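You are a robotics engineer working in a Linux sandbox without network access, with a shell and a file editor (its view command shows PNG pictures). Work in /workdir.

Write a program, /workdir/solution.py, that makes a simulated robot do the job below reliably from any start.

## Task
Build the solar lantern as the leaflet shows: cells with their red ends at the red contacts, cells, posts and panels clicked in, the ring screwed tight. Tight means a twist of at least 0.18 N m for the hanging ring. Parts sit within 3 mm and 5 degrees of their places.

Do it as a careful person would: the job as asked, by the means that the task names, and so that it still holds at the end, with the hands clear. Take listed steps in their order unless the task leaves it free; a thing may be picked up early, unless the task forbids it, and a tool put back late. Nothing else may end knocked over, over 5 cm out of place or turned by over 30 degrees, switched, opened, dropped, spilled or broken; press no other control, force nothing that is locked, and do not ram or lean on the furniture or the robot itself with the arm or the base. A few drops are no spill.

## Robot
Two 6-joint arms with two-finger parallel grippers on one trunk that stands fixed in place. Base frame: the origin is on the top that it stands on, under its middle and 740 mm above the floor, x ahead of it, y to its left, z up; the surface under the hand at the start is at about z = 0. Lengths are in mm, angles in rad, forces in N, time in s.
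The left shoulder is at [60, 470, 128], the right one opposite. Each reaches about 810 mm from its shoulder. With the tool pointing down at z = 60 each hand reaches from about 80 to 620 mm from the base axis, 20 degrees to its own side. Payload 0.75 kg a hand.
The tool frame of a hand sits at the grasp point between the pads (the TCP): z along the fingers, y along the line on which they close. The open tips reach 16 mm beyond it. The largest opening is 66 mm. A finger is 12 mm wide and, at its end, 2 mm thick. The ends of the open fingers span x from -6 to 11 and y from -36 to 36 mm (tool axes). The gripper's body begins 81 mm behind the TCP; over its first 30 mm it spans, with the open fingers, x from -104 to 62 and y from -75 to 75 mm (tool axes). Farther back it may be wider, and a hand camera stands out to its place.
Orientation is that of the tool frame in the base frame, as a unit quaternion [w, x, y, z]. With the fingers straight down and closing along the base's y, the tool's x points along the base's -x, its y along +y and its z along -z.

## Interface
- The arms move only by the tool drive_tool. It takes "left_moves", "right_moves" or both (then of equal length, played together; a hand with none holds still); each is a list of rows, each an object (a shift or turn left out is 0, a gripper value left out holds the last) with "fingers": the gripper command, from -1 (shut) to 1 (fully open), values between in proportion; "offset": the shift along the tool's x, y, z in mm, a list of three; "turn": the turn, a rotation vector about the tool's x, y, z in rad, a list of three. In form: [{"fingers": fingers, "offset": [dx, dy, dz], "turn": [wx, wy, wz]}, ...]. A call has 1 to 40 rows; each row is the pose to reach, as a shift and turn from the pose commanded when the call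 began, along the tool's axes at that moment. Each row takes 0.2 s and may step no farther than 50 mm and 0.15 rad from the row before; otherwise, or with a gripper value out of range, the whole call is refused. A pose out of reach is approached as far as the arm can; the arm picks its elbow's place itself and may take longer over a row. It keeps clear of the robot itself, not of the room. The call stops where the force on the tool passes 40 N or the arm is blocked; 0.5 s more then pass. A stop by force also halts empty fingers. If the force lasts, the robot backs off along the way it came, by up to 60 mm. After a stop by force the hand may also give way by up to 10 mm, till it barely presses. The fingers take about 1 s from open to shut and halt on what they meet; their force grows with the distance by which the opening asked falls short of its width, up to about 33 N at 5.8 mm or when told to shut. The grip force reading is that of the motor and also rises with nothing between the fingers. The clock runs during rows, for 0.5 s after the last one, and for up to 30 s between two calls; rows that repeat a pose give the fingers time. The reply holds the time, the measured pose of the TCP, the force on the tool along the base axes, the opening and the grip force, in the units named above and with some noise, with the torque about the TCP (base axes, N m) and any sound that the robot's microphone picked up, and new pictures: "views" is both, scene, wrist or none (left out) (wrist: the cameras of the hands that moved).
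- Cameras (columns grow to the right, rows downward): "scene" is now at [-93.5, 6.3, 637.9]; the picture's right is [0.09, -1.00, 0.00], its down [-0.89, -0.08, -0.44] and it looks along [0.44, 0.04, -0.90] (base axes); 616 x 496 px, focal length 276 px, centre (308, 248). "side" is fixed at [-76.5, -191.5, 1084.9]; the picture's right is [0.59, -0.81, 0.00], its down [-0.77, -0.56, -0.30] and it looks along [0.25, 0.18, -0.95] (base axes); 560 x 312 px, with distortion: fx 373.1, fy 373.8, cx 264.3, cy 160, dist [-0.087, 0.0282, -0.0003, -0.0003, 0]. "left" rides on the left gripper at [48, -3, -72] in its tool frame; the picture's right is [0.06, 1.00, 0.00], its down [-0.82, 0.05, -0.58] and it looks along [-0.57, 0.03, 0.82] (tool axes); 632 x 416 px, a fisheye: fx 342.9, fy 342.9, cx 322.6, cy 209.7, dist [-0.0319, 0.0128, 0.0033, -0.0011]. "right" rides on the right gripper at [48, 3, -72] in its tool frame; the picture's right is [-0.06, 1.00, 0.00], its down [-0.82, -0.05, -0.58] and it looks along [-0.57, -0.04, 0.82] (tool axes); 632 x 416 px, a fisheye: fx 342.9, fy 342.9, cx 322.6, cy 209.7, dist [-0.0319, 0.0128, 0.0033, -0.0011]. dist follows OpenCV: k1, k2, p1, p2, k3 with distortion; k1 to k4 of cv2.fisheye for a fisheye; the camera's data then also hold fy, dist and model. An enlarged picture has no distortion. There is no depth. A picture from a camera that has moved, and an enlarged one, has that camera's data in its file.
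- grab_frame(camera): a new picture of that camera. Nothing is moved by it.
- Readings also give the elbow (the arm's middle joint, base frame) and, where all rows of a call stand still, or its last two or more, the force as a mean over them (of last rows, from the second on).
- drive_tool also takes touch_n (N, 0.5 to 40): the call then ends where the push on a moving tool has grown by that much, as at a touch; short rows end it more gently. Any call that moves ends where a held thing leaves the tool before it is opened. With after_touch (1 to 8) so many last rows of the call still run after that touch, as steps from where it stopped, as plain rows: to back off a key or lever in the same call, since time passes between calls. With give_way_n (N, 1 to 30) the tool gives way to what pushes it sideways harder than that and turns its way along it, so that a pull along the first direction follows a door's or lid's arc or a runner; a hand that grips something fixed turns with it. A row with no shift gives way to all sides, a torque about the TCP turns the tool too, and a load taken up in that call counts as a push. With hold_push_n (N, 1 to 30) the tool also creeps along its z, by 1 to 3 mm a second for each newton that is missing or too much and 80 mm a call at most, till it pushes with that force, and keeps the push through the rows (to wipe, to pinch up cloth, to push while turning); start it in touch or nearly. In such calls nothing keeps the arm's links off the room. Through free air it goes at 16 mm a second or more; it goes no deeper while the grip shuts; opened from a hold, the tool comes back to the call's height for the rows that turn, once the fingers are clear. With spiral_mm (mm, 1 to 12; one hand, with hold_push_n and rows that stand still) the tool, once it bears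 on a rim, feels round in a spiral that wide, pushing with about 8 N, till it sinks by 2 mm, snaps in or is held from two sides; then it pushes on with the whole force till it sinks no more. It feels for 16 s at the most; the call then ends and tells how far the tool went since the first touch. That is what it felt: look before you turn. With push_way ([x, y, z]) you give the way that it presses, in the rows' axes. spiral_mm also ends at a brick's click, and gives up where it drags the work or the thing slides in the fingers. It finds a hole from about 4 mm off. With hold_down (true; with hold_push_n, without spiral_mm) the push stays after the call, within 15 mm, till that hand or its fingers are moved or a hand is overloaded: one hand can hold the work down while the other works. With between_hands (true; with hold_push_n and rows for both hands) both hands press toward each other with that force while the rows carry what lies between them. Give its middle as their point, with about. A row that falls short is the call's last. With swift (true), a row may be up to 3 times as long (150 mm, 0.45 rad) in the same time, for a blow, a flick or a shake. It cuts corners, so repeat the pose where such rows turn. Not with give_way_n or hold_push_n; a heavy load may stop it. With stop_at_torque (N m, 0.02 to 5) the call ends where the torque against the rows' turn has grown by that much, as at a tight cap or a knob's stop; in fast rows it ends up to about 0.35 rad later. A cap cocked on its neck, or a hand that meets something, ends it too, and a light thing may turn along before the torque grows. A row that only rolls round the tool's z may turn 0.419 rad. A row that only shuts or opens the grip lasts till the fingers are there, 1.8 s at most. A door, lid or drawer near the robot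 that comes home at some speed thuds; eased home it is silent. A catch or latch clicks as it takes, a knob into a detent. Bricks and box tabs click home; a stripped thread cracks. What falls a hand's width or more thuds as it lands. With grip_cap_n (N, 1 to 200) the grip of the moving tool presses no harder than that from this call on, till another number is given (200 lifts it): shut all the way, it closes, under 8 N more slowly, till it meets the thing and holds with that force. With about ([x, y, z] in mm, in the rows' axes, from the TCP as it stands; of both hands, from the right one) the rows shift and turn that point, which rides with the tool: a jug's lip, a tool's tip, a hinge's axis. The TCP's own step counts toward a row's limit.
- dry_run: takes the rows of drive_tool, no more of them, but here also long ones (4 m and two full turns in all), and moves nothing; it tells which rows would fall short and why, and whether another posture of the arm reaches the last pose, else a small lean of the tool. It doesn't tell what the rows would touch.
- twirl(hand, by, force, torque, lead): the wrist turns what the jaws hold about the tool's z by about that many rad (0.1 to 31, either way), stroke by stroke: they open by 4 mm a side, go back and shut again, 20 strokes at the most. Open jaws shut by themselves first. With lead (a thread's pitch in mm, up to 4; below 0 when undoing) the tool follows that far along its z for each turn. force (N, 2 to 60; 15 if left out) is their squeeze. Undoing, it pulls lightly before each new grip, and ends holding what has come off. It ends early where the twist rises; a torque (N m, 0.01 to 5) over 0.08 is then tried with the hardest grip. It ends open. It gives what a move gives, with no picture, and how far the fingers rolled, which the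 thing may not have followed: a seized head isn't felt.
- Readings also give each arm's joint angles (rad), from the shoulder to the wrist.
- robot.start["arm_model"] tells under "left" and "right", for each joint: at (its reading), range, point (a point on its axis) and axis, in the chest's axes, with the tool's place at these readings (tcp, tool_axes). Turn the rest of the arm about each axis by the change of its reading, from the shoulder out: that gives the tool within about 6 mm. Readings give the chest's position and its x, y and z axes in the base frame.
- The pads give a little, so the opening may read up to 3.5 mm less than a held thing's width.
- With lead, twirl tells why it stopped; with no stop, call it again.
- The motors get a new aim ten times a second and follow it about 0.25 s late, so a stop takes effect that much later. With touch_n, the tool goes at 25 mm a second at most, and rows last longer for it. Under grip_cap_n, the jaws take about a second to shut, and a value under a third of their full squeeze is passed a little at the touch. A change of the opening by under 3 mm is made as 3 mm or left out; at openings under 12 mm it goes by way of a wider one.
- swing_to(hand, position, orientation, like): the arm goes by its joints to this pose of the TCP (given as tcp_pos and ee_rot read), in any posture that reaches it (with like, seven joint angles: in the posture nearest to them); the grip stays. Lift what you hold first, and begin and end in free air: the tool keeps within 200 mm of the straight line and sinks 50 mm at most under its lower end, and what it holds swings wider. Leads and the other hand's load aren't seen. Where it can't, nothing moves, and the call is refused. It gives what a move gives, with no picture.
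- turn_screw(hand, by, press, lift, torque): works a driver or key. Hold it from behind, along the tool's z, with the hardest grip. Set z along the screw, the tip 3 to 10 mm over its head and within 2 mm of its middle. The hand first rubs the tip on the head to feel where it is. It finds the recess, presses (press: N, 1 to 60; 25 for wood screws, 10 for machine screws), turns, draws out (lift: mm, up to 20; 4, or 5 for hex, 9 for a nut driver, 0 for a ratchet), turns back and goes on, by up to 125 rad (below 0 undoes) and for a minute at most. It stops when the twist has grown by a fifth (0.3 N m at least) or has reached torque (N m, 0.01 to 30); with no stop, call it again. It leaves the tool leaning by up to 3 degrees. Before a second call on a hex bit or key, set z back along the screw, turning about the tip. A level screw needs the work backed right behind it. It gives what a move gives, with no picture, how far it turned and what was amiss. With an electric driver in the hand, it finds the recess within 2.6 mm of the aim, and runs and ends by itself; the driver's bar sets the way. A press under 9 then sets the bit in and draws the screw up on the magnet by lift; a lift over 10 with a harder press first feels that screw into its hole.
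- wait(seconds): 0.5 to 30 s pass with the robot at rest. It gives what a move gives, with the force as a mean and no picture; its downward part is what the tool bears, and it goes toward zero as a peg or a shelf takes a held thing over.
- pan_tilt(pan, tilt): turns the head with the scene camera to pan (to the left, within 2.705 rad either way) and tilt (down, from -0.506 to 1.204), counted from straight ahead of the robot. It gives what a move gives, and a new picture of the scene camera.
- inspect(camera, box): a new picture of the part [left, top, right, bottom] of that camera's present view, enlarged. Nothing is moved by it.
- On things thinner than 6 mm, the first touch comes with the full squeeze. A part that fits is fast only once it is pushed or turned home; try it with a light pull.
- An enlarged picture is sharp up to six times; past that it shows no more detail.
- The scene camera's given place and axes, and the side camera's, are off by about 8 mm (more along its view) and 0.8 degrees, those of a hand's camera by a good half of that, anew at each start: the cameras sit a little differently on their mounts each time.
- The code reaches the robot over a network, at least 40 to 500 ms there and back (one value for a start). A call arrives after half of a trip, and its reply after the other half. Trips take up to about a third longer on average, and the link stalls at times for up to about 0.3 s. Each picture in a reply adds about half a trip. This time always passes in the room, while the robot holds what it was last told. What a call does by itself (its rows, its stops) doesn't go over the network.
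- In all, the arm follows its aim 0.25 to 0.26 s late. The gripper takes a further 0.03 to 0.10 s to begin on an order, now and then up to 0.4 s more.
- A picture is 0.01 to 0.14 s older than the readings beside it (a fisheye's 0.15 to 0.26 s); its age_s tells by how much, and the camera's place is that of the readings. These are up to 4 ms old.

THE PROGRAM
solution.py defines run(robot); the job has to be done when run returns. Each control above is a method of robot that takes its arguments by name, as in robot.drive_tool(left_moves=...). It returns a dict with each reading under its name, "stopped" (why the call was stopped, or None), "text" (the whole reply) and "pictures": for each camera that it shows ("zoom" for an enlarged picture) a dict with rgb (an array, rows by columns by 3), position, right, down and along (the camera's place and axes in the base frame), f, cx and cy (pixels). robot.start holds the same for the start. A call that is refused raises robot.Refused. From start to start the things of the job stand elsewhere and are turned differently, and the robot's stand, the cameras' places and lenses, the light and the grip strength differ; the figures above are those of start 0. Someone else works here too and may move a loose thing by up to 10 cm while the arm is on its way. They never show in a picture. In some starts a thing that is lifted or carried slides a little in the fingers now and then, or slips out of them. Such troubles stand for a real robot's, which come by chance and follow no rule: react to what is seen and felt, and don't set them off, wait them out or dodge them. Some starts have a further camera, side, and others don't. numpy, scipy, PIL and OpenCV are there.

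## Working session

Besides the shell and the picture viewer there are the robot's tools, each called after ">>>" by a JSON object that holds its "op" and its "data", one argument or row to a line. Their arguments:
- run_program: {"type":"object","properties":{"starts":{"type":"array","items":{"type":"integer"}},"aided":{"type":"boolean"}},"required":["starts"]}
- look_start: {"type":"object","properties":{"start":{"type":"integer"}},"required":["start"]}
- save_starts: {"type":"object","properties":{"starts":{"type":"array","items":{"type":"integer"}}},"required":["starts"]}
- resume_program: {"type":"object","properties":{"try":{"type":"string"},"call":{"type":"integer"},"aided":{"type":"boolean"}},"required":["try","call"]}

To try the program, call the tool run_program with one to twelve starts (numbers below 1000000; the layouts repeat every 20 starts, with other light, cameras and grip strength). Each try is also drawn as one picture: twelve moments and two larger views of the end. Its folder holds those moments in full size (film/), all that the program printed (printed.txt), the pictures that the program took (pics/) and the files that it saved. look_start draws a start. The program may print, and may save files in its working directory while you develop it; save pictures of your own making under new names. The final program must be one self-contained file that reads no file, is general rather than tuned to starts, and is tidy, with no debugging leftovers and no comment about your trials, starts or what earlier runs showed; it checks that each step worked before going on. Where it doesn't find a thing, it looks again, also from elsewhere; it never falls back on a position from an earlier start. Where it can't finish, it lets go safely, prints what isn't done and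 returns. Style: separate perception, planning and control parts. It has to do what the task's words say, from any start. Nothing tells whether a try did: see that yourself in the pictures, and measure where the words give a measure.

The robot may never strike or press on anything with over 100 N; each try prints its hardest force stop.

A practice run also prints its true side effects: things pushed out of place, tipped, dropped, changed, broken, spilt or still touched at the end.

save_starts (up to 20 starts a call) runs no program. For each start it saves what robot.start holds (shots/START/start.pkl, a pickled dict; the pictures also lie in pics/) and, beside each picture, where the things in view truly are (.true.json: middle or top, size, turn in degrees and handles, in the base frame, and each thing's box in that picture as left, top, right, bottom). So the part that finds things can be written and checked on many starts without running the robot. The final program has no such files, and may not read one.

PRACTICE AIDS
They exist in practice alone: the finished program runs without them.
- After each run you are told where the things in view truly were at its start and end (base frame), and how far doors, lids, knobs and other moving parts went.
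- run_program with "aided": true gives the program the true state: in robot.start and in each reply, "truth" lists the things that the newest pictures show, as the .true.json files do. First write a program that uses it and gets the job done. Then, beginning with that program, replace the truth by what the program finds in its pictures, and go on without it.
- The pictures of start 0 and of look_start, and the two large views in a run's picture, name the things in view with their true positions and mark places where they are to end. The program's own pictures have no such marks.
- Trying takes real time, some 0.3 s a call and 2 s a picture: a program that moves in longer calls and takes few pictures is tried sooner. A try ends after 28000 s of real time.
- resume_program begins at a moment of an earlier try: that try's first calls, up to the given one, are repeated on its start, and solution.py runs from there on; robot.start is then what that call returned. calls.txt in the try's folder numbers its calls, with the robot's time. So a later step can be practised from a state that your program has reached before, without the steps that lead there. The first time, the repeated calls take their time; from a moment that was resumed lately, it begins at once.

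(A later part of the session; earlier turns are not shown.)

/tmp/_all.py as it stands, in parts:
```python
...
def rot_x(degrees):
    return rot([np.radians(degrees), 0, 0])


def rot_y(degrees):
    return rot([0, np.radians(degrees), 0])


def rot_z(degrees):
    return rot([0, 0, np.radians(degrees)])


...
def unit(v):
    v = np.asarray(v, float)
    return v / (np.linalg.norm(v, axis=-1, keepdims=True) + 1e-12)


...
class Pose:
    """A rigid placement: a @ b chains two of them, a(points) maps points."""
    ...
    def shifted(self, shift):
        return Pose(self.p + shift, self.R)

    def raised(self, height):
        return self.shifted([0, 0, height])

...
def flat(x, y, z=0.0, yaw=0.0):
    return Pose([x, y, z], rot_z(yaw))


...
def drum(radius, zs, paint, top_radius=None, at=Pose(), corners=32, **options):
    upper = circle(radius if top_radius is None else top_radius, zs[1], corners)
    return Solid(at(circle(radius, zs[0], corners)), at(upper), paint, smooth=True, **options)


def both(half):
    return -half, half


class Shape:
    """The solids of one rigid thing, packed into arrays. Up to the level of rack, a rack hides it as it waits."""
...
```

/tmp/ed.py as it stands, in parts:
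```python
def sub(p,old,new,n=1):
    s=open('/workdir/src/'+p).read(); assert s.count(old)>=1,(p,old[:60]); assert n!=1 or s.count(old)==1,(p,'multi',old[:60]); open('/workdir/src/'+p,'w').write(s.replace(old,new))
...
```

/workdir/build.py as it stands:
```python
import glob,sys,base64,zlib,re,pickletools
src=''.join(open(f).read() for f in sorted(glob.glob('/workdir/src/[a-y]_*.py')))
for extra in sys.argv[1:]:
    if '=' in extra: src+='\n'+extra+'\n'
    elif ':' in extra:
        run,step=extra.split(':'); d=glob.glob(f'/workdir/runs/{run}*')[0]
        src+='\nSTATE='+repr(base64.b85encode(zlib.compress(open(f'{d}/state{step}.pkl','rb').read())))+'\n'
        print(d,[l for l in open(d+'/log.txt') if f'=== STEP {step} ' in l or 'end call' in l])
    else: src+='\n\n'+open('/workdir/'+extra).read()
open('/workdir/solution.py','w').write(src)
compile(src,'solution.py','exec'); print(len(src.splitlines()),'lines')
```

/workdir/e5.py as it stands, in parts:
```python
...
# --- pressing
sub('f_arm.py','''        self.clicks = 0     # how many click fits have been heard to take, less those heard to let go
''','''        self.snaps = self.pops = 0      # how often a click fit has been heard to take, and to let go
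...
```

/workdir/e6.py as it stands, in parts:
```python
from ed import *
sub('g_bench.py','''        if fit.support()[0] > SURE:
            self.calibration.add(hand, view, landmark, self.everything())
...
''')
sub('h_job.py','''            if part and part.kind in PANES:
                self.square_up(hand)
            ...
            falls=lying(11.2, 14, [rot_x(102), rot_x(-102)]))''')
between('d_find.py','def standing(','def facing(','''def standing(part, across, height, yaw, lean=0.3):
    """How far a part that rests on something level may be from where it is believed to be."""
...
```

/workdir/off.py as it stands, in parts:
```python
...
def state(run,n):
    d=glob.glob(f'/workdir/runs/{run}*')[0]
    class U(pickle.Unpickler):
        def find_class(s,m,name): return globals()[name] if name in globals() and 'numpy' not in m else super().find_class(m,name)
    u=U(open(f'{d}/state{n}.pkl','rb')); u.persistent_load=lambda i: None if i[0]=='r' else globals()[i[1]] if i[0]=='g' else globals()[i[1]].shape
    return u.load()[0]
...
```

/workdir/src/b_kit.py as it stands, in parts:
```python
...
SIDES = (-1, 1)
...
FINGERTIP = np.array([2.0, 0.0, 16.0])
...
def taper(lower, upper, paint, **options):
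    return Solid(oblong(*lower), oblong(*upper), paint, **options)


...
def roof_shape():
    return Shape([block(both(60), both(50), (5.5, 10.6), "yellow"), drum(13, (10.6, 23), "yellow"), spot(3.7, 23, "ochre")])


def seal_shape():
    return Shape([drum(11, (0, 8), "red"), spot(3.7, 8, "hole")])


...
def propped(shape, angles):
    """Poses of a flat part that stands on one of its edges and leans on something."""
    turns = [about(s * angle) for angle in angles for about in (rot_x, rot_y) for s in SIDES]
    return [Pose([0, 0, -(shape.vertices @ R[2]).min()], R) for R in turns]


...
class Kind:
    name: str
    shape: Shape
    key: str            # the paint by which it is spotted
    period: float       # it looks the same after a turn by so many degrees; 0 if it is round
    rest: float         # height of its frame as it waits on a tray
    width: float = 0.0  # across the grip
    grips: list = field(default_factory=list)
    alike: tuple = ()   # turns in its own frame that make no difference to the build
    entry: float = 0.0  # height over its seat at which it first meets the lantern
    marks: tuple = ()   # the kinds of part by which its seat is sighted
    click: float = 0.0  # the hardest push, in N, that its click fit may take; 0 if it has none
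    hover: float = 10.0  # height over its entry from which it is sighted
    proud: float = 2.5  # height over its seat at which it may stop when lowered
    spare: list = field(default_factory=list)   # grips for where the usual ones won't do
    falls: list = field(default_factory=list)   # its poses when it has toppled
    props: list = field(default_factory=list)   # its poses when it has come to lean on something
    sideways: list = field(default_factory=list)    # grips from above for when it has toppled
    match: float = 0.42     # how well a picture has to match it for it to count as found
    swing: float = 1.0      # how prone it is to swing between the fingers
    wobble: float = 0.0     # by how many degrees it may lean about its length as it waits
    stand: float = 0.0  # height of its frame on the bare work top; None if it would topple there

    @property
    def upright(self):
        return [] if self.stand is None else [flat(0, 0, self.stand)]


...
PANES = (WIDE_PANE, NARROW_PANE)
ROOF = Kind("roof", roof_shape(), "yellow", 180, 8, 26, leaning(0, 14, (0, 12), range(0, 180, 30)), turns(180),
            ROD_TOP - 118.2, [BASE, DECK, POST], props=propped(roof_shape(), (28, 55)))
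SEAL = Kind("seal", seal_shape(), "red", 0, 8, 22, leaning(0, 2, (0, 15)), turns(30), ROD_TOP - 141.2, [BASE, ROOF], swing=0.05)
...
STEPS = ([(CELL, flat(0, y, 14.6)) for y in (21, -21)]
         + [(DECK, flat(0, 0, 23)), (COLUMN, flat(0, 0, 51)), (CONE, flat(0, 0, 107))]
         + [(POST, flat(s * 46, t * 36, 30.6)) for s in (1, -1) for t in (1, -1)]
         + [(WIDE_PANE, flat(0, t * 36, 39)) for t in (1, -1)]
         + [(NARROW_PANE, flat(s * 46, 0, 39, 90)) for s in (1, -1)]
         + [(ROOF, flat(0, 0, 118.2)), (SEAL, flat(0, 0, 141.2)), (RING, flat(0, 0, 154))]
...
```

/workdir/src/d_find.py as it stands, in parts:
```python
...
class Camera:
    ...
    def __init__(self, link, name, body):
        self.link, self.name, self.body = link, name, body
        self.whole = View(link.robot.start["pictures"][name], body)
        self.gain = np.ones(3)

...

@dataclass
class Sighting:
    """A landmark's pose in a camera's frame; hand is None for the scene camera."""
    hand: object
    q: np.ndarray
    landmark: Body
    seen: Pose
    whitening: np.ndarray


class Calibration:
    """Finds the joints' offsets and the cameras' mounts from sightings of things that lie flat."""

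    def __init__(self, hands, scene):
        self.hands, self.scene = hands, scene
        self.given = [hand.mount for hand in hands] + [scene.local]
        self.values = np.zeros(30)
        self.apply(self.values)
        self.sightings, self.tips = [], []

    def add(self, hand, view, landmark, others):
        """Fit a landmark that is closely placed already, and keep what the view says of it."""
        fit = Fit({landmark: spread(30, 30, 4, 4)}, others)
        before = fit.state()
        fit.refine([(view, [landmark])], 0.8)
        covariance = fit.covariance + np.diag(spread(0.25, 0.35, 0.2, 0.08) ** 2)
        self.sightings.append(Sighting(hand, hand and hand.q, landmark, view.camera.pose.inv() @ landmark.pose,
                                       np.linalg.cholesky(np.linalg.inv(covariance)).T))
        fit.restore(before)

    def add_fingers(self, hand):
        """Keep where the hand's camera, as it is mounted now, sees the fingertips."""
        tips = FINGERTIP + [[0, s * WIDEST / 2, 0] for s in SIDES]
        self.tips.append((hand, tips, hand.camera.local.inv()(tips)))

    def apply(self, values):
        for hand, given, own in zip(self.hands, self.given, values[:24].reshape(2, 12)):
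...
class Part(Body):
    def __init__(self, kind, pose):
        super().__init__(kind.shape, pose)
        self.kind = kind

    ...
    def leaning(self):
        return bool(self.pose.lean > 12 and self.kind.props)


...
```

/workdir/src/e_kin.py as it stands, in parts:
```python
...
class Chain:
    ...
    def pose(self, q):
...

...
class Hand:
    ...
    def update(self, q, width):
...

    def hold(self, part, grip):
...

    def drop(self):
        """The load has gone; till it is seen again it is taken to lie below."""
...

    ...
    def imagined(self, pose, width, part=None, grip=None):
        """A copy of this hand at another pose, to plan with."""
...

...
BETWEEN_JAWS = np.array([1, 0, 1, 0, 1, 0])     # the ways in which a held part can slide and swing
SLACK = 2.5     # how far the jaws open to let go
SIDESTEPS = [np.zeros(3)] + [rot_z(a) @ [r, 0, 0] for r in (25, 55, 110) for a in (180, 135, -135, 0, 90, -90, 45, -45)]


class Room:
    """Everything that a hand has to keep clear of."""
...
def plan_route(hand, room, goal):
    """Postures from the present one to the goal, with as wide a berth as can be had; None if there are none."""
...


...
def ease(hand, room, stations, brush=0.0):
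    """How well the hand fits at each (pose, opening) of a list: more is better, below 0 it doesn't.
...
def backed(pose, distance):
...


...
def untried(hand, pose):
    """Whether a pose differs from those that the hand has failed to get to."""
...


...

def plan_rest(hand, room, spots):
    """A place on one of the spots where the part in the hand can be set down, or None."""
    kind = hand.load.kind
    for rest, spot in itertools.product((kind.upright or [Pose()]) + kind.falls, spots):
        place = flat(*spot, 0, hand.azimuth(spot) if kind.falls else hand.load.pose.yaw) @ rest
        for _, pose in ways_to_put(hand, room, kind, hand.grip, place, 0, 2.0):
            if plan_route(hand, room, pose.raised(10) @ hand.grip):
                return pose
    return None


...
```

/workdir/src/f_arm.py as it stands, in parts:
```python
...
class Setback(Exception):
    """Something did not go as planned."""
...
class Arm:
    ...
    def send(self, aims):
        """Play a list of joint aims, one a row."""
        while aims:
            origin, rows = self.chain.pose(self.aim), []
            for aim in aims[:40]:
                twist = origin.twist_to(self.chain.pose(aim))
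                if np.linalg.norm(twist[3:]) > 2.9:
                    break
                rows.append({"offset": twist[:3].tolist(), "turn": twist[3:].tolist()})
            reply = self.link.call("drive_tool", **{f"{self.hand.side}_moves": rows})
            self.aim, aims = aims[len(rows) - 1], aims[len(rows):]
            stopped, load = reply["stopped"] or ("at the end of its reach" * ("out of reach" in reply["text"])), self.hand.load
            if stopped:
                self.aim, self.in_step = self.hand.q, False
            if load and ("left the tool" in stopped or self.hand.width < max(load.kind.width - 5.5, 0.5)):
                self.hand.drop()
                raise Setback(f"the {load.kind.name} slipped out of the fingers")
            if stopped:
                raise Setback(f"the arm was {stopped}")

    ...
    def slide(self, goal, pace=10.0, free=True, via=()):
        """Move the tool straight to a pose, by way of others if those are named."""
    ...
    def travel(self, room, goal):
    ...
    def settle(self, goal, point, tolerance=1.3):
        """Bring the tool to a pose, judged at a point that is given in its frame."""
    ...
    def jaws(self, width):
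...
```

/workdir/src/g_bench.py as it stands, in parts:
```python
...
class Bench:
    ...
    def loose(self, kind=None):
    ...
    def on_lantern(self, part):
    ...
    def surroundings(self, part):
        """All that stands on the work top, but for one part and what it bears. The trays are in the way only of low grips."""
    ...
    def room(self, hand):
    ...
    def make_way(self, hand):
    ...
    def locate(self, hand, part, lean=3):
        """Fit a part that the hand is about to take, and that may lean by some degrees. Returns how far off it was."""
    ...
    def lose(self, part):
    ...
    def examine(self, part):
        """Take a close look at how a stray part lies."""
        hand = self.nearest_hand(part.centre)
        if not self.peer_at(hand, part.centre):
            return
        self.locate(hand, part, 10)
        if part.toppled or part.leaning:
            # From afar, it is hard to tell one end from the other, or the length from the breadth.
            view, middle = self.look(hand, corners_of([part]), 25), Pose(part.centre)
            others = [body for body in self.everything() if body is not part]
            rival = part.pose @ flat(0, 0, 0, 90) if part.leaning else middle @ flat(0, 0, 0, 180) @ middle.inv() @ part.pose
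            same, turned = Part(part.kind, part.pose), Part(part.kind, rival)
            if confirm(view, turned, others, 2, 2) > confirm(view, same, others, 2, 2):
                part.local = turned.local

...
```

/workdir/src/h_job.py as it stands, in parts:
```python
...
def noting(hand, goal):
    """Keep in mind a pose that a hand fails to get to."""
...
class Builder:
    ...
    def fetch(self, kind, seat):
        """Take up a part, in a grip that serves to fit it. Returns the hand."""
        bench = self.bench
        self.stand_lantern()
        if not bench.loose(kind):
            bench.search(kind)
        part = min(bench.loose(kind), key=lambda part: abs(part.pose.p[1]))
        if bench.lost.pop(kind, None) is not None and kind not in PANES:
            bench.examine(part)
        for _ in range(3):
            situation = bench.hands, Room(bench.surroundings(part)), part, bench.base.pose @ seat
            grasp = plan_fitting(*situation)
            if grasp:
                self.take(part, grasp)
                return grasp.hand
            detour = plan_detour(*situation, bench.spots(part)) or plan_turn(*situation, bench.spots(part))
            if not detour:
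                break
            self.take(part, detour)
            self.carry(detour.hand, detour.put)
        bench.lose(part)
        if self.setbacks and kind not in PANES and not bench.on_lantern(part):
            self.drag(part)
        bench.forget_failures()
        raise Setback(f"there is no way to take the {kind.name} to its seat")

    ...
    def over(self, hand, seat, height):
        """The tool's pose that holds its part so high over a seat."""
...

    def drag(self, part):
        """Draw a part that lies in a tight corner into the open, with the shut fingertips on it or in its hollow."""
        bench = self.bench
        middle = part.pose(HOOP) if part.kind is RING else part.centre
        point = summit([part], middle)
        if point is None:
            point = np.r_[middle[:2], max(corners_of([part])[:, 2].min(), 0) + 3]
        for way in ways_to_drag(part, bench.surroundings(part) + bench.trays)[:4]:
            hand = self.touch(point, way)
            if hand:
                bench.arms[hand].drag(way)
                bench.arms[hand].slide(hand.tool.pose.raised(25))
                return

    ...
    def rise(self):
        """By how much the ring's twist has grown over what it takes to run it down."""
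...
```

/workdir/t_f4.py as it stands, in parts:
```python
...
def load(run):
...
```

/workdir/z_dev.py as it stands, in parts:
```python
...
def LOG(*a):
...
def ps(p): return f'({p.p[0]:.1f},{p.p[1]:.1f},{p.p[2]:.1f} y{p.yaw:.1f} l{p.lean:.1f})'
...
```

```bash
cd /workdir && grep -n "def taper" -A6 src/*.py; grep -n "def block" -A4 src/*.py; grep -n "^class Shape" -A32 src/a_geom.py src/b_kit.py | cut -d- -f3- | head -50; grep -n "^class Hand" -A26 src/e_kin.py; grep -n "FINGERTIP =\|PINCH =\|WIDEST =" src/*.py; grep -n "persistent_id" -B3 -A8 z_dev.py x_job.py | head -50
```

```text
src/b_kit.py:26:def taper(lower, upper, paint, **options):
src/b_kit.py-27-    return Solid(oblong(*lower), oblong(*upper), paint, **options)
src/b_kit.py-28-
src/b_kit.py-29-
src/b_kit.py-30-def spot(radius, z, paint):
src/b_kit.py-31-    return drum(radius, (z, z + 0.05), paint, corners=20, rims=(False, True))
src/b_kit.py-32-
src/a_geom.py:145:def block(xs, ys, zs, paint, at=Pose(), **options):
src/a_geom.py-146-    return Solid(at(oblong(xs, ys, zs[0])), at(oblong(xs, ys, zs[1])), paint, **options)
src/a_geom.py-147-
src/a_geom.py-148-
src/a_geom.py-149-def drum(radius, zs, paint, top_radius=None, at=Pose(), corners=32, **options):
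src/a_geom.py:158:class Shape:
    """The solids of one rigid thing, packed into arrays. Up to the level of rack, a rack hides it as it waits."""

    def __init__(self, solids, rack=-np.inf):
        self.solids, self.rack = solids, rack
        first_vertex = np.cumsum([0] + [len(s.vertices) for s in solids])
        self.first_face = np.cumsum([0] + [len(s.normals) for s in solids])[:-1]
        self.vertices = np.vstack([s.vertices for s in solids])
        self.normals = np.vstack([s.normals for s in solids])
        self.offsets = np.concatenate([s.offsets for s in solids])
        self.edges = np.vstack([s.edges + [v, v, f, f, 0]
                                for s, v, f in zip(solids, first_vertex, self.first_face)])
        self.centre = (self.vertices.min(0) + self.vertices.max(0)) / 2
        self.radius = np.linalg.norm(self.vertices - self.centre, axis=1).max()
        dots = np.vstack([s.skin() for s in solids])
        self.skin = dots[np.unique(np.round(dots / 2.5), axis=0, return_index=True)[1]]

    def cast(self, origin, rays):
        """Distance, surface normal and solid of the first hit of each ray."""
        count = len(rays)
        depth, normal, which = np.full(count, np.inf), np.zeros((count, 3)), np.zeros(count, int)
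        to_centre = self.centre - origin
        near = np.flatnonzero(np.linalg.norm(np.cross(rays, to_centre), axis=1) < self.radius)
        if len(near):
            slope = (self.normals @ rays[near].T).astype(np.float32)
            slope[np.abs(slope) < 1e-9] = 1e-9
            reach = (self.offsets - self.normals @ origin).astype(np.float32)[:, None] / slope
            entering = np.where(slope < 0, reach, -np.inf)
            enter = np.maximum.reduceat(entering, self.first_face)
            leave = np.minimum.reduceat(np.where(slope > 0, reach, np.inf), self.first_face)
            enter = np.where((enter < leave) & (enter > 0), enter, np.inf)
            depth[near], which[near] = enter.min(0), enter.argmin(0)
            normal[near] = self.normals[(entering == enter.min(0)).argmax(0)]
75:class Hand:
76-    """Where one gripper truly is: its chain, with the joints' offsets that were found by sight."""
77-
78-    def __init__(self, side, start):
79-        self.side = side
80-        self.chain = Chain(start["arm_model"][side], np.array(start["chest position"]))
81-        self.offsets = np.zeros(6)
82-        self.q, self.width, self.load = self.chain.zero, WIDEST, None
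83-        self.tool = Body(palm_shape())
84-        self.mount = self.chain.tip.inv() @ camera_pose(start["pictures"][side])
85-        self.camera = Body(lens_shape(), self.mount, self.tool)
86-        self.fingers = [Body(finger_shape(s), parent=self.tool) for s in SIDES]
87-        self.pinch = Body(local=PINCH, parent=self.tool)
88-        self.bodies = [self.tool, self.camera] + self.fingers
89-        self.failures = []      # poses in which it has lately failed to take something
90-        self.update(self.q, WIDEST)
91-
92-    @property
93-    def foot(self):
94-        return self.chain.points[0] * [1, 1, 0]
95-
96-    @property
97-    def grip(self):
98-        """The tool's pose in the frame of the part that it holds."""
99-        return (self.pinch.local @ self.load.local).inv()
100-
101-    def update(self, q, width):
src/b_kit.py:20:FINGERTIP = np.array([2.0, 0.0, 16.0])
src/b_kit.py:21:PINCH = Pose([2.0, 0.0, 10.0])
src/b_kit.py:22:WIDEST = 66.0
z_dev.py-82-    if DEV.link and o is DEV.link.robot: return ('r',)
z_dev.py-83-def SAVE(name,obj):
z_dev.py-84-    with open(name,'wb') as f:
z_dev.py:85:        p=pickle.Pickler(f); p.persistent_id=_persist; p.dump(obj)
z_dev.py-86-def LOAD(data,robot=None):
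z_dev.py-87-    u=pickle.Unpickler(io.BytesIO(data)); u.persistent_load=lambda i: robot if i[0]=='r' else globals()[i[1]] if i[0]=='g' else globals()[i[1]].shape
z_dev.py-88-    return u.load()
z_dev.py-89-def _slim(self):
z_dev.py-90-    rgb=np.clip(self.rgb if getattr(self,'keep',0) else self.rgb[:8,:8],0,255).astype(np.uint8); f=io.BytesIO(); Image.fromarray(rgb).save(f,'JPEG',quality=97,subsampling=0)
z_dev.py-91-    return dict(vars(self),gradients={},halved=None,smooth=None,rgb=f.getvalue())
z_dev.py-92-def _fat(self,d):
z_dev.py-93-    vars(self).update(d); self.rgb=np.array(Image.open(io.BytesIO(self.rgb)) if isinstance(self.rgb,bytes) else self.rgb).astype(np.float32); self.smooth=cv2.GaussianBlur(self.rgb,(0,0),0.7)
```

```bash
cd /workdir && cat > /tmp/p.py <<'EOF'
from ed import *
sub('b_kit.py', '''def seal_shape():''', '''def ribbed_roof_shape():
    """The roof with the ribs on its underside, which show only when it lies upside down."""
    def flaring(s, half):
        return (s * (half - 5), s * (half - 2.5)), (s * (half - 7.5), s * (half - 5))

    ribs = [taper((tip, both(47), 0), (root, both(47), 5.5), "yellow") for tip, root in (flaring(s, 60) for s in SIDES)]
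    ribs += [taper((both(57), tip, 0), (both(57), root, 5.5), "yellow") for tip, root in (flaring(s, 50) for s in SIDES)]
    return Shape(roof_shape().solids + ribs + [drum(3.7, (5.45, 5.5), "ochre", corners=20, rims=(True, False))])


def seal_shape():''')
sub('b_kit.py', '''    props: list = field(default_factory=list)   # its poses when it has come to lean on something
''', '''    props: list = field(default_factory=list)   # its poses when it has come to lean on something, or to lie upside down
    underside: Shape = None     # its shape as it shows upside down
''')
sub('b_kit.py', "props=propped(roof_shape(), (28, 55)))", "underside=ribbed_roof_shape(),\n            props=propped(roof_shape(), (28, 55)) + [Pose([0, 0, 23], rot_x(180))])")
sub('d_find.py', '''        super().__init__(kind.shape, pose)
''', '''        super().__init__(kind.underside if kind.underside and pose.lean > 150 else kind.shape, pose)
''')
sub('d_find.py', '''        return bool(self.pose.lean > 12 and self.kind.props)
''', '''        return bool(12 < self.pose.lean < 150 and self.kind.props)

    @property
    def upturned(self):
        return self.shape is self.kind.underside
''')
sub('f_arm.py', "or self.hand.width < max(load.kind.width - 5.5, 0.5)):", "or self.hand.width < max(0 if load.upturned else load.kind.width - 5.5, 0.5)):")
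sub('e_kin.py', '''def plan_rest(hand, room, spots):''', '''@dataclass
class Flip:
    """A grip on the edge of a plate that lies upside down. The fingers slant down to it, and tip it up as they rise."""
    hand: Hand
    level: Pose     # the tool in the part's frame, once the plate is tipped up
    slanted: Pose   # and before
    length: float   # from that edge to the other

    def poses(self, part, roll):
        """The tool's poses with the edge down and tipped up, rolled by some degrees."""
        low, slant = part.pose @ self.slanted @ flat(0, 0, 0, roll), np.radians(SLANT)
        inward = unit(low.R[:, 2] * [1, 1, 0])
        return low, low.shifted(self.length * (1 - np.cos(slant)) * inward).raised(self.length * np.sin(slant) - 10)


def plan_flip(hands, room, part):
    """The easiest way to turn an upturned plate over where it lies, or None."""
    flips = []
    for hand, yaw, roll in itertools.product(hands, range(0, 360, 90), (90, -90)):
        half = (part.shape.vertices @ rot_z(yaw))[:, 0].max()
        edge = flat(0, 0, 0, yaw) @ Pose([2.5 - half, 0, 5.3])
        grips = [edge @ Pose(R=rot_y(90 - slant) @ rot_z(roll)) @ Pose([0, 0, 9] - FINGERTIP) for slant in (0, SLANT)]
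        flip = Flip(hand, *grips, 2 * half)
        ways = [flip.poses(part, turn) for turn in (0, 180)]
        eases = [ease(hand, room, [(low, EDGE_OPENING), (backed(low, 45), 40), (high.raised(20), EDGE_OPENING)], 1.0) for low, high in ways]
        if min(eases) >= 0 and untried(hand, ways[0][0]):
            flips.append((sum(eases), flip))
    for _, flip in sorted(flips, key=lambda entry: -entry[0]):
        (low, high), (_, over) = flip.poses(part, 0), flip.poses(part, 180)
        laden = flip.hand.imagined(high.raised(20), EDGE_OPENING, part, flip.level)
        if plan_route(flip.hand, room, backed(low, 45)) and plan_route(laden, room, over.raised(20)):
            return flip
    return None


def plan_rest(hand, room, spots):''')
sub('e_kin.py', "SLACK = 2.5     # how far the jaws open to let go\n", "SLACK = 2.5     # how far the jaws open to let go\nSLANT, EDGE_OPENING = 38, 19    # the tool's slope and its opening, as it reaches round the edge of a plate that lies flat\n")
sub('h_job.py', '''        bench.lose(part)
        if self.setbacks and kind not in PANES and not bench.on_lantern(part):
            self.drag(part)
''', '''        flip = part.upturned and plan_flip(bench.hands, Room(bench.surroundings(part)), part)
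        if flip:
            self.turn_over(part, flip)
        bench.lose(part)
        if self.setbacks and not flip and kind not in PANES and not bench.on_lantern(part):
            self.drag(part)
''')
sub('h_job.py', '''    def drag(self, part):''', '''    def turn_over(self, part, flip):
        """Take an upturned plate by its edge, tip it up, roll it over, and let it down again."""
        bench, hand = self.bench, flip.hand
        arm = bench.arms[hand]
        bench.make_way(hand)
        with noting(hand, part.pose @ flip.slanted):
            arm.travel(bench.room(hand), backed(part.pose @ flip.slanted, 45))
            arm.jaws(40)
            bench.locate(hand, part)
            (low, high), (down, over) = flip.poses(part, 0), flip.poses(part, 180)
            arm.jaws(EDGE_OPENING)
            arm.slide(backed(low, 20))
            arm.settle(low, FINGERTIP)
            if not 6 < arm.jaws(0) < EDGE_OPENING - 3:
                raise Setback(f"the grip missed the {part.kind.name}'s edge")
        hand.hold(part, flip.level)
        arm.slide(high.raised(20), free=False, via=[high])
        arm.travel(bench.room(hand), over.raised(20))
        arm.slide(over.raised(-10), free=False)
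        arm.jaws(EDGE_OPENING)
        hand.drop()
        arm.slide(down.raised(2), 6.0, free=False)
        arm.slide(backed(down.raised(2), 40))

    def drag(self, part):''')
sub('g_bench.py', "        if part.toppled or part.leaning:", "        if part.leaning or part.toppled and not part.upturned:")
EOF
PYTHONPATH=. python3 /tmp/p.py; cat > t_flip.py <<'EOF'
exec(open('/workdir/off.py').read()); LOG=lambda *a:None
job=state('057_start145',13); b=job.bench; old=b.loose(ROOF)[0]; seat=b.base.pose@STEPS[13][1]
j0=state('057_start145',0)
for h,h0 in zip(b.hands,j0.bench.hands): h.update(h0.q,h0.width)
b.parts.remove(old)
for x,y,z in ((204,-151,31),(168,-196,31),(230,-220,31),(220,-110,23),(130,-120,23),(290,-130,23),(210,140,23)):
  for yaw in (77,55,10,-35):
        roof=Part(ROOF,flat(x,y,0,yaw)@Pose([0,0,z],rot_x(180)))
        t=time.time(); f=plan_flip(b.hands,Room(b.surroundings(roof)),roof)
        print(x,y,yaw,f and (f.hand.side,f.length,ps(f.poses(roof,0)[0]),np.round(f.poses(roof,0)[0].R[:,2],1)),f'{time.time()-t:.0f}s',flush=True)
EOF
python3 t_flip.py
```

```text
204 -151 77 ('right', np.float64(120.0), '(191.8,-212.9,30.0 y167.0 l128.0)', array([ 0.2,  0.8, -0.6])) 0s
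204 -151 55 ('right', np.float64(100.00000000000003), '(246.3,-183.0,30.0 y55.0 l128.0)', array([-0.6,  0.5, -0.6])) 0s
204 -151 10 ('right', np.float64(100.00000000000003), '(215.2,-202.9,30.0 y-170.0 l128.0)', array([-0.1,  0.8, -0.6])) 0s
204 -151 -35 ('right', np.float64(120.00000000000001), '(254.5,-188.8,30.0 y55.0 l128.0)', array([-0.6,  0.5, -0.6])) 0s
168 -196 77 ('right', np.float64(100.00000000000003), '(219.2,-209.9,30.0 y77.0 l128.0)', array([-0.8,  0.2, -0.6])) 0s
168 -196 55 ('right', np.float64(100.00000000000003), '(210.3,-228.0,30.0 y55.0 l128.0)', array([-0.6,  0.5, -0.6])) 0s
168 -196 10 ('right', np.float64(120.00000000000001), '(230.4,-187.0,30.0 y100.0 l128.0)', array([-0.8, -0.1, -0.6])) 0s
168 -196 -35 ('right', np.float64(120.00000000000001), '(218.5,-233.8,30.0 y55.0 l128.0)', array([-0.6,  0.5, -0.6])) 0s
230 -220 77 ('right', np.float64(100.00000000000003), '(281.2,-233.9,30.0 y77.0 l128.0)', array([-0.8,  0.2, -0.6])) 0s
230 -220 55 ('right', np.float64(100.00000000000003), '(272.3,-252.0,30.0 y55.0 l128.0)', array([-0.6,  0.5, -0.6])) 0s
230 -220 10 ('right', np.float64(100.00000000000003), '(241.2,-271.9,30.0 y-170.0 l128.0)', array([-0.1,  0.8, -0.6])) 0s
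230 -220 -35 ('right', np.float64(120.00000000000001), '(280.5,-257.8,30.0 y55.0 l128.0)', array([-0.6,  0.5, -0.6])) 0s
220 -110 77 None 0s
220 -110 55 None 0s
220 -110 10 None 0s
220 -110 -35 None 0s
130 -120 77 None 0s
130 -120 55 None 0s
130 -120 10 ('right', np.float64(120.00000000000001), '(192.4,-111.0,22.0 y100.0 l128.0)', array([-0.8, -0.1, -0.6])) 0s
130 -120 -35 None 0s
290 -130 77 None 0s
290 -130 55 ('right', np.float64(100.00000000000003), '(332.3,-162.0,22.0 y55.0 l128.0)', array([-0.6,  0.5, -0.6])) 0s
290 -130 10 None 0s
290 -130 -35 ('right', np.float64(120.00000000000001), '(340.5,-167.8,22.0 y55.0 l128.0)', array([-0.6,  0.5, -0.6])) 0s
210 140 77 ('left', np.float64(100.00000000000001), '(157.9,150.0,22.0 y77.0 l128.0)', array([ 0.8, -0.2, -0.6])) 0s
210 140 55 None 0s
210 140 10 ('left', np.float64(120.00000000000001), '(272.4,149.0,22.0 y100.0 l128.0)', array([-0.8, -0.1, -0.6])) 0s
210 140 -35 None 0s
```

```bash
cd /workdir && grep -n "'take'\|\"take\"\|drag" x_job.py | head -5; python3 - <<'EOF'
s=open('/workdir/x_job.py').read()
print(s[:1800])
EOF
python3 build.py z_dev.py x_job.py x_near.py STOP=14 "NEAR=(96,100)" PATIENCE=4 057_start145:13
```

```text
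def TT(*names):
    T=DEV.truth or []; T=T['things'] if isinstance(T,dict) else T; B=[x for x in T if 'base' in x['name']]
    if not B: return
    B=flat(*B[0]['centre'][:2],0,B[0]['yaw']); f=lambda x:B.inv()(x['centre'])[:2]
    LOG('TRUE base',ps(B),'; '.join(f"{x['name']} {f(x).round(0)} z{x['foot_top_z'][0]} y{wrap(x['yaw']-B.yaw):.0f} t{x['tilt']}" for x in T if names[0] in x['name'] and np.abs(f(x)).max()<60))
STATE=None; STOP=18
class Stop(Exception): pass
_install,_recover,_prepare=Builder.install,Builder.recover,Bench.prepare
def install(job,kind,seat):
    if not job.setbacks: SAVE(f'state{job.done}.pkl',(job,DEV.calls))
    if job.done>=STOP: raise Stop
    LOG('=== STEP',job.done,'call',DEV.calls,'real',round(time.time()-DEV.t0),'setbacks',job.setbacks)
    _install(job,kind,seat); LOG('clicks',job.bench.link.clicks); TT(kind.name.split()[-1].lower())
def recover(job):
    SAVE(f'state{job.done}r{job.setbacks}.pkl',(job,DEV.calls)); LOG(f'=== STEP {job.done}r{job.setbacks} call',DEV.calls); _recover(job)
def prepare(b,n):
    try: _prepare(b,n)
    finally: LOG('cal',getattr(DEV,'cal',None))
    TRUTH(b.parts)
Builder.install,Builder.recover,Bench.prepare=install,recover,prepare
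def run(robot):
    if STATE: job,DEV.calls=LOAD(zlib.decompress(base64.b85decode(STATE)),robot); DEV.bench=job.bench; DEV.link=job.bench.link
    else: DEV.bench=Bench(robot); job=Builder(DEV.bench)
    try:
        job.build(); job.finish(); job.bench.scene.view(corners_of(job.bench.lantern())); TT('')
    except Stop: pass
    except Exception: LOG(traceback.format_exc()); print(traceback.format_exc()[-400:])
    print('done',job.done,'unheard',job.unheard); LOG('end call',DEV.calls,'real',round(time.time()-DEV.t0))

/workdir/runs/057_start145 ['[629 1012s] === STEP 13 call 629 real 1223 setbacks 0\n', '[1021 1665s] end call 1021 real 1932\n']
3026 lines
```

>>> {"op": "resume_program", "data": {
  "try": "057_start145",
  "call": 629,
  "aided": true
}}

```text
start 145: the program ran to its end; ended at 1174 s after 71 calls; force stops 0; side effects: none; picture: runs/065_start145/film.png
truly, at the start (base frame, mm): lantern base middle [196.0, 21.0, 80.0], turned -101.0 degrees; lantern deck middle [105.0, -210.0, 22.0], turned -90.0 degrees; led column middle [255.0, -330.0, 36.0], turned -90.0 degrees; mirror cone middle [195.0, -330.0, 15.0], turned -90.0 degrees; wide frosted pane middle [220.0, 337.0, 50.0], turned -91.0 degrees; narrow frosted pane middle [218.0, 227.0, 50.0], turned -91.0 degrees; wide frosted pane middle [280.0, 336.0, 50.0], turned -91.0 degrees; narrow frosted pane middle [278.0, 226.0, 50.0], turned -91.0 degrees; lantern roof middle [230.0, -210.0, 20.0], turned -90.0 degrees; red seal middle [130.0, -330.0, 12.0], turned -90.0 degrees; lantern cell middle [58.0, 341.0, 20.0], turned -91.0 degrees; lantern cell middle [56.0, 231.0, 20.0], turned -91.0 degrees; corner post middle [139.0, 359.0, 55.0], turned -91.0 degrees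; corner post middle [138.0, 309.0, 55.0], turned -91.0 degrees; corner post middle [137.0, 259.0, 55.0], turned -91.0 degrees; corner post middle [136.0, 209.0, 55.0], turned -91.0 degrees
truly, at the end (base frame, mm): lantern base middle [196.0, 22.0, 80.0], turned -101.0 degrees; lantern deck middle [197.0, 21.0, 38.0], turned -101.0 degrees; led column middle [197.0, 22.0, 80.0], turned 79.0 degrees; mirror cone middle [197.0, 21.0, 115.0], turned 141.0 degrees; wide frosted pane middle [162.0, 28.0, 82.0], turned -101.0 degrees; narrow frosted pane middle [206.0, 66.0, 82.0], turned -11.0 degrees; wide frosted pane middle [233.0, 15.0, 82.0], turned -101.0 degrees; narrow frosted pane middle [188.0, -24.0, 82.0], turned -11.0 degrees; lantern roof middle [210.0, -205.0, 20.0], turned 50.0 degrees; red seal middle [130.0, -330.0, 12.0], turned -90.0 degrees; corner post middle [171.0, 73.0, 78.0], turned -101.0 degrees; corner post middle [241.0, 60.0, 78.0], turned -101.0 degrees; corner post middle [153.0, -17.0, 78.0], turned -12.0 degrees; corner post middle [224.0, -31.0, 78.0], turned -11.0 degrees; hanging ring middle [75.0, -330.0, 34.0], turned -90.0 degrees; solar panel middle [22.0, -192.0, 19.0], turned -90.0 degrees
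Step 14: the roof slipped out of the fingers.
Step 14: the roof is not where it was seen.
Step 14: the grip missed the roof.
Step 14: the grip missed the roof.
done 13 unheard 0
```

```bash
cd /workdir; sed -n '/DROP/,$p' runs/065_*/log.txt | grep -v "confirm\|withdraw" | cut -c1-180 | head -60
```

```text
[644 1040s]    DROP roof 97 (233.5,-73.1,167.8 y-96.8 l0.8)
[646 1042s]    ! travel the roof slipped out of the fingers
[646 1042s]   ! insert the roof slipped out of the fingers
[646 1042s]  ! install the roof slipped out of the fingers
[646 1042s] === STEP 13r1 call 646
[646 1042s] > recover
[647 1047s]  < travel Room (340.0,-423.0,240.0 y-170.5 l180.0)  miss [-0.98  0.31  0.63][ 0.19 -0.14  0.14] F[6.1 2.  2.9] w0.0
[647 1047s]  > find_lantern
[648 1047s]   track deck [5] 0.78/839 | 0.78/840 | 0.78/838  => -0.0 -0.7 0.1 |0.1 -0.0 0.0
[648 1047s]  > survey roof (0.0,0.0,118.2 y0.0 l0.0)
[653 1047s]   found 1 of 1 [6, 7, 8, 9] roof(206.3,-204.2,34.2 y56.6 l65.4)
[654 1047s]  LANDED [([210.0, -205.0, 20.0], 50.0, 180, [8.0, 31.0])] seen ['(206.3,-204.2,34.2 y56.6 l65.4)']
[654 1047s] === STEP 13 call 654 real 52 setbacks 1
[654 1047s] > install roof (0.0,0.0,118.2 y0.0 l0.0)
[654 1047s]  > fetch roof (0.0,0.0,118.2 y0.0 l0.0)
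[654 1047s]   > examine roof
[656 1078s]    > locate right roof 10
[659 1079s]     track roof [10, 11] 0.05/18 0.59/208 | 0.47/202 0.15/53 | 0.06/22 0.61/212 | 0.10/37 0.04/14  => 1.0 0.2 -0.7 |0.6 0.1 -0.2
[659 1079s]     ! locate the roof is not where it was seen
[659 1079s]    ! examine the roof is not where it was seen
[659 1079s]   ! fetch the roof is not where it was seen
[659 1079s]  ! install the roof is not where it was seen
[659 1079s] === STEP 13r2 call 659
[659 1079s] > recover
[660 1084s]  < travel Room (340.0,-423.0,240.0 y-170.5 l180.0)  miss [-0.29 -0.5   0.63][ 0.01 -0.11  0.24] F[-5.4  0.5 -5. ] w65.7
[660 1084s]  > find_lantern
[661 1084s]   track deck [12] 0.81/907 | 0.81/907 | 0.81/907  => 0.2 -0.1 0.2 |0.1 -0.1 -0.1
[661 1084s]  > survey roof (0.0,0.0,118.2 y0.0 l0.0)
[666 1084s]   found 1 of 1 [13, 14, 15, 16] roof(210.1,-206.9,16.0 y49.2 l0.5)
[666 1084s] === STEP 13 call 666 real 92 setbacks 2
[666 1084s] > install roof (0.0,0.0,118.2 y0.0 l0.0)
[666 1084s]  > fetch roof (0.0,0.0,118.2 y0.0 l0.0)
[666 1084s]   > examine roof
[668 1121s]    > locate right roof 10
[671 1122s]     track roof [17, 18] 0.83/376 0.86/298 | 0.82/372 0.86/297 | 0.82/374 0.86/298 | 0.82/374 0.86/298  => 0.8 -0.0 -0.6 |0.1 0.1 0.1
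[671 1122s]    < locate 0.98 
[671 1122s]   > take roof Grasp
[671 1122s]    > grasp roof Grasp
[672 1127s]     < travel Room (203.5,-213.8,90.6 y-130.6 l168.3)  miss [-0.51  0.9   1.4 ][-0.05 -0.02  0.27] F[ 1.8 -0.4  3.1] w65.7
[673 1128s]     > locate right roof
[676 1129s]      track roof [19, 20] 0.89/509 0.91/245 | 0.83/477 0.70/186 | 0.87/496 0.91/243 | 0.86/490 0.91/244  => 0.0 0.1 0.4 |-0.1 0.2 -0.1
[676 1129s]     < locate 0.39 
[678 1133s]     < slide (206.9,-210.3,66.5 y-130.8 l168.1)  miss [0.04 0.7  0.12][0.16 0.02 0.16] F[-1.2  2.   4.1] w37.7
[679 1135s]     < slide (209.7,-207.2,46.9 y-130.8 l168.1)  miss [ 0.48  0.38 -0.92][-0.03  0.04 -0.13] F[-0.2  2.7  1.7] w37.7
[680 1136s]     ! grasp the grip missed the roof
[680 1136s]    ! take the grip missed the roof
[680 1136s]   ! fetch the grip missed the roof
[680 1136s]  ! install the grip missed the roof
[680 1136s] === STEP 13r3 call 680
[680 1136s] > recover
[682 1139s]   < slide (206.0,-212.5,74.4 y-130.9 l168.3)  miss [ 0.41 -0.44 -0.16][ 0.05  0.18 -0.3 ] F[ 0.5 -0.5 -5.9] w6.0
[683 1144s]  < travel Room (340.0,-423.0,240.0 y-170.5 l180.0)  miss [ 0.01 -0.3   1.22][ 0.2  -0.1   0.09] F[-0.9  0.8 -3.8] w6.0
[683 1144s]  > find_lantern
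[684 1144s]   track deck [21] 0.80/894 | 0.80/894 | 0.80/898  => 0.0 -0.0 0.2 |0.0 -0.0 0.0
[684 1144s]  > survey roof (0.0,0.0,118.2 y0.0 l0.0)
[687 1144s]   found 0 of 0 [22, 23, 24] 
[687 1144s] === STEP 13 call 687 real 119 setbacks 3
[687 1144s] > install roof (0.0,0.0,118.2 y0.0 l0.0)
[687 1144s]  > fetch roof (0.0,0.0,118.2 y0.0 l0.0)
[687 1144s]   > take roof Grasp
```

```bash
cd /workdir && ls && wc -l src/* && diff -rq src src_bak_059
```

```text
base0.py
build.py
dev.py
ds
e1.py
e2.py
e3.py
e4.py
e5.py
e6.py
ed.py
ends.py
f.sh
jl.py
lg.sh
log.txt
mont.py
o
off.py
old
ov.py
p0.txt
p1.txt
pic.py
pics
runs
shots
solution.py
solution_059.py
src
src_bak_036
src_bak_037
src_bak_038
src_bak_039
src_bak_042
src_bak_044
src_bak_045
src_bak_049
src_bak_054
src_bak_057
src_bak_059
start0
stats.py
t_60.py
t_a.py
t_body.py
t_c.py
t_cal.py
t_col.py
t_col2.py
t_col3.py
t_cone.py
t_cone2.py
t_cone3.py
t_cs.py
t_dim.py
t_esc.py
t_f2.py
t_f3.py
t_f4.py
t_fa.py
t_face.py
t_face2.py
t_fb.py
t_find.py
t_finger.py
t_flip.py
t_fp.py
t_fp2.py
t_fp3.py
t_fp4.py
t_fp5.py
t_grip.py
t_j.py
t_l.py
t_leaf.py
t_lean.py
t_lean2.py
t_ly.py
t_m.py
t_mod.py
t_n.py
t_pl2.py
t_pl3.py
t_pl4.py
t_plan.py
t_r.py
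t_r2.py
t_route.py
t_se.py
t_sl.py
t_st.py
t_tip.py
t_tr.py
t_tw.py
t_up.py
t_why.py
v
x_body.py
x_cal.py
x_drop.py
x_job.py
x_near.py
x_pd.py
x_prop.py
x_t.py
x_tiles.py
z_dev.py
   223 src/a_geom.py
   261 src/b_kit.py
   383 src/c_track.py
   302 src/d_find.py
   557 src/e_kin.py
   235 src/f_arm.py
   352 src/g_bench.py
   490 src/h_job.py
  2803 total
Files src/b_kit.py and src_bak_059/b_kit.py differ
Files src/d_find.py and src_bak_059/d_find.py differ
Files src/e_kin.py and src_bak_059/e_kin.py differ
Files src/f_arm.py and src_bak_059/f_arm.py differ
Files src/g_bench.py and src_bak_059/g_bench.py differ
Files src/h_job.py and src_bak_059/h_job.py differ
```

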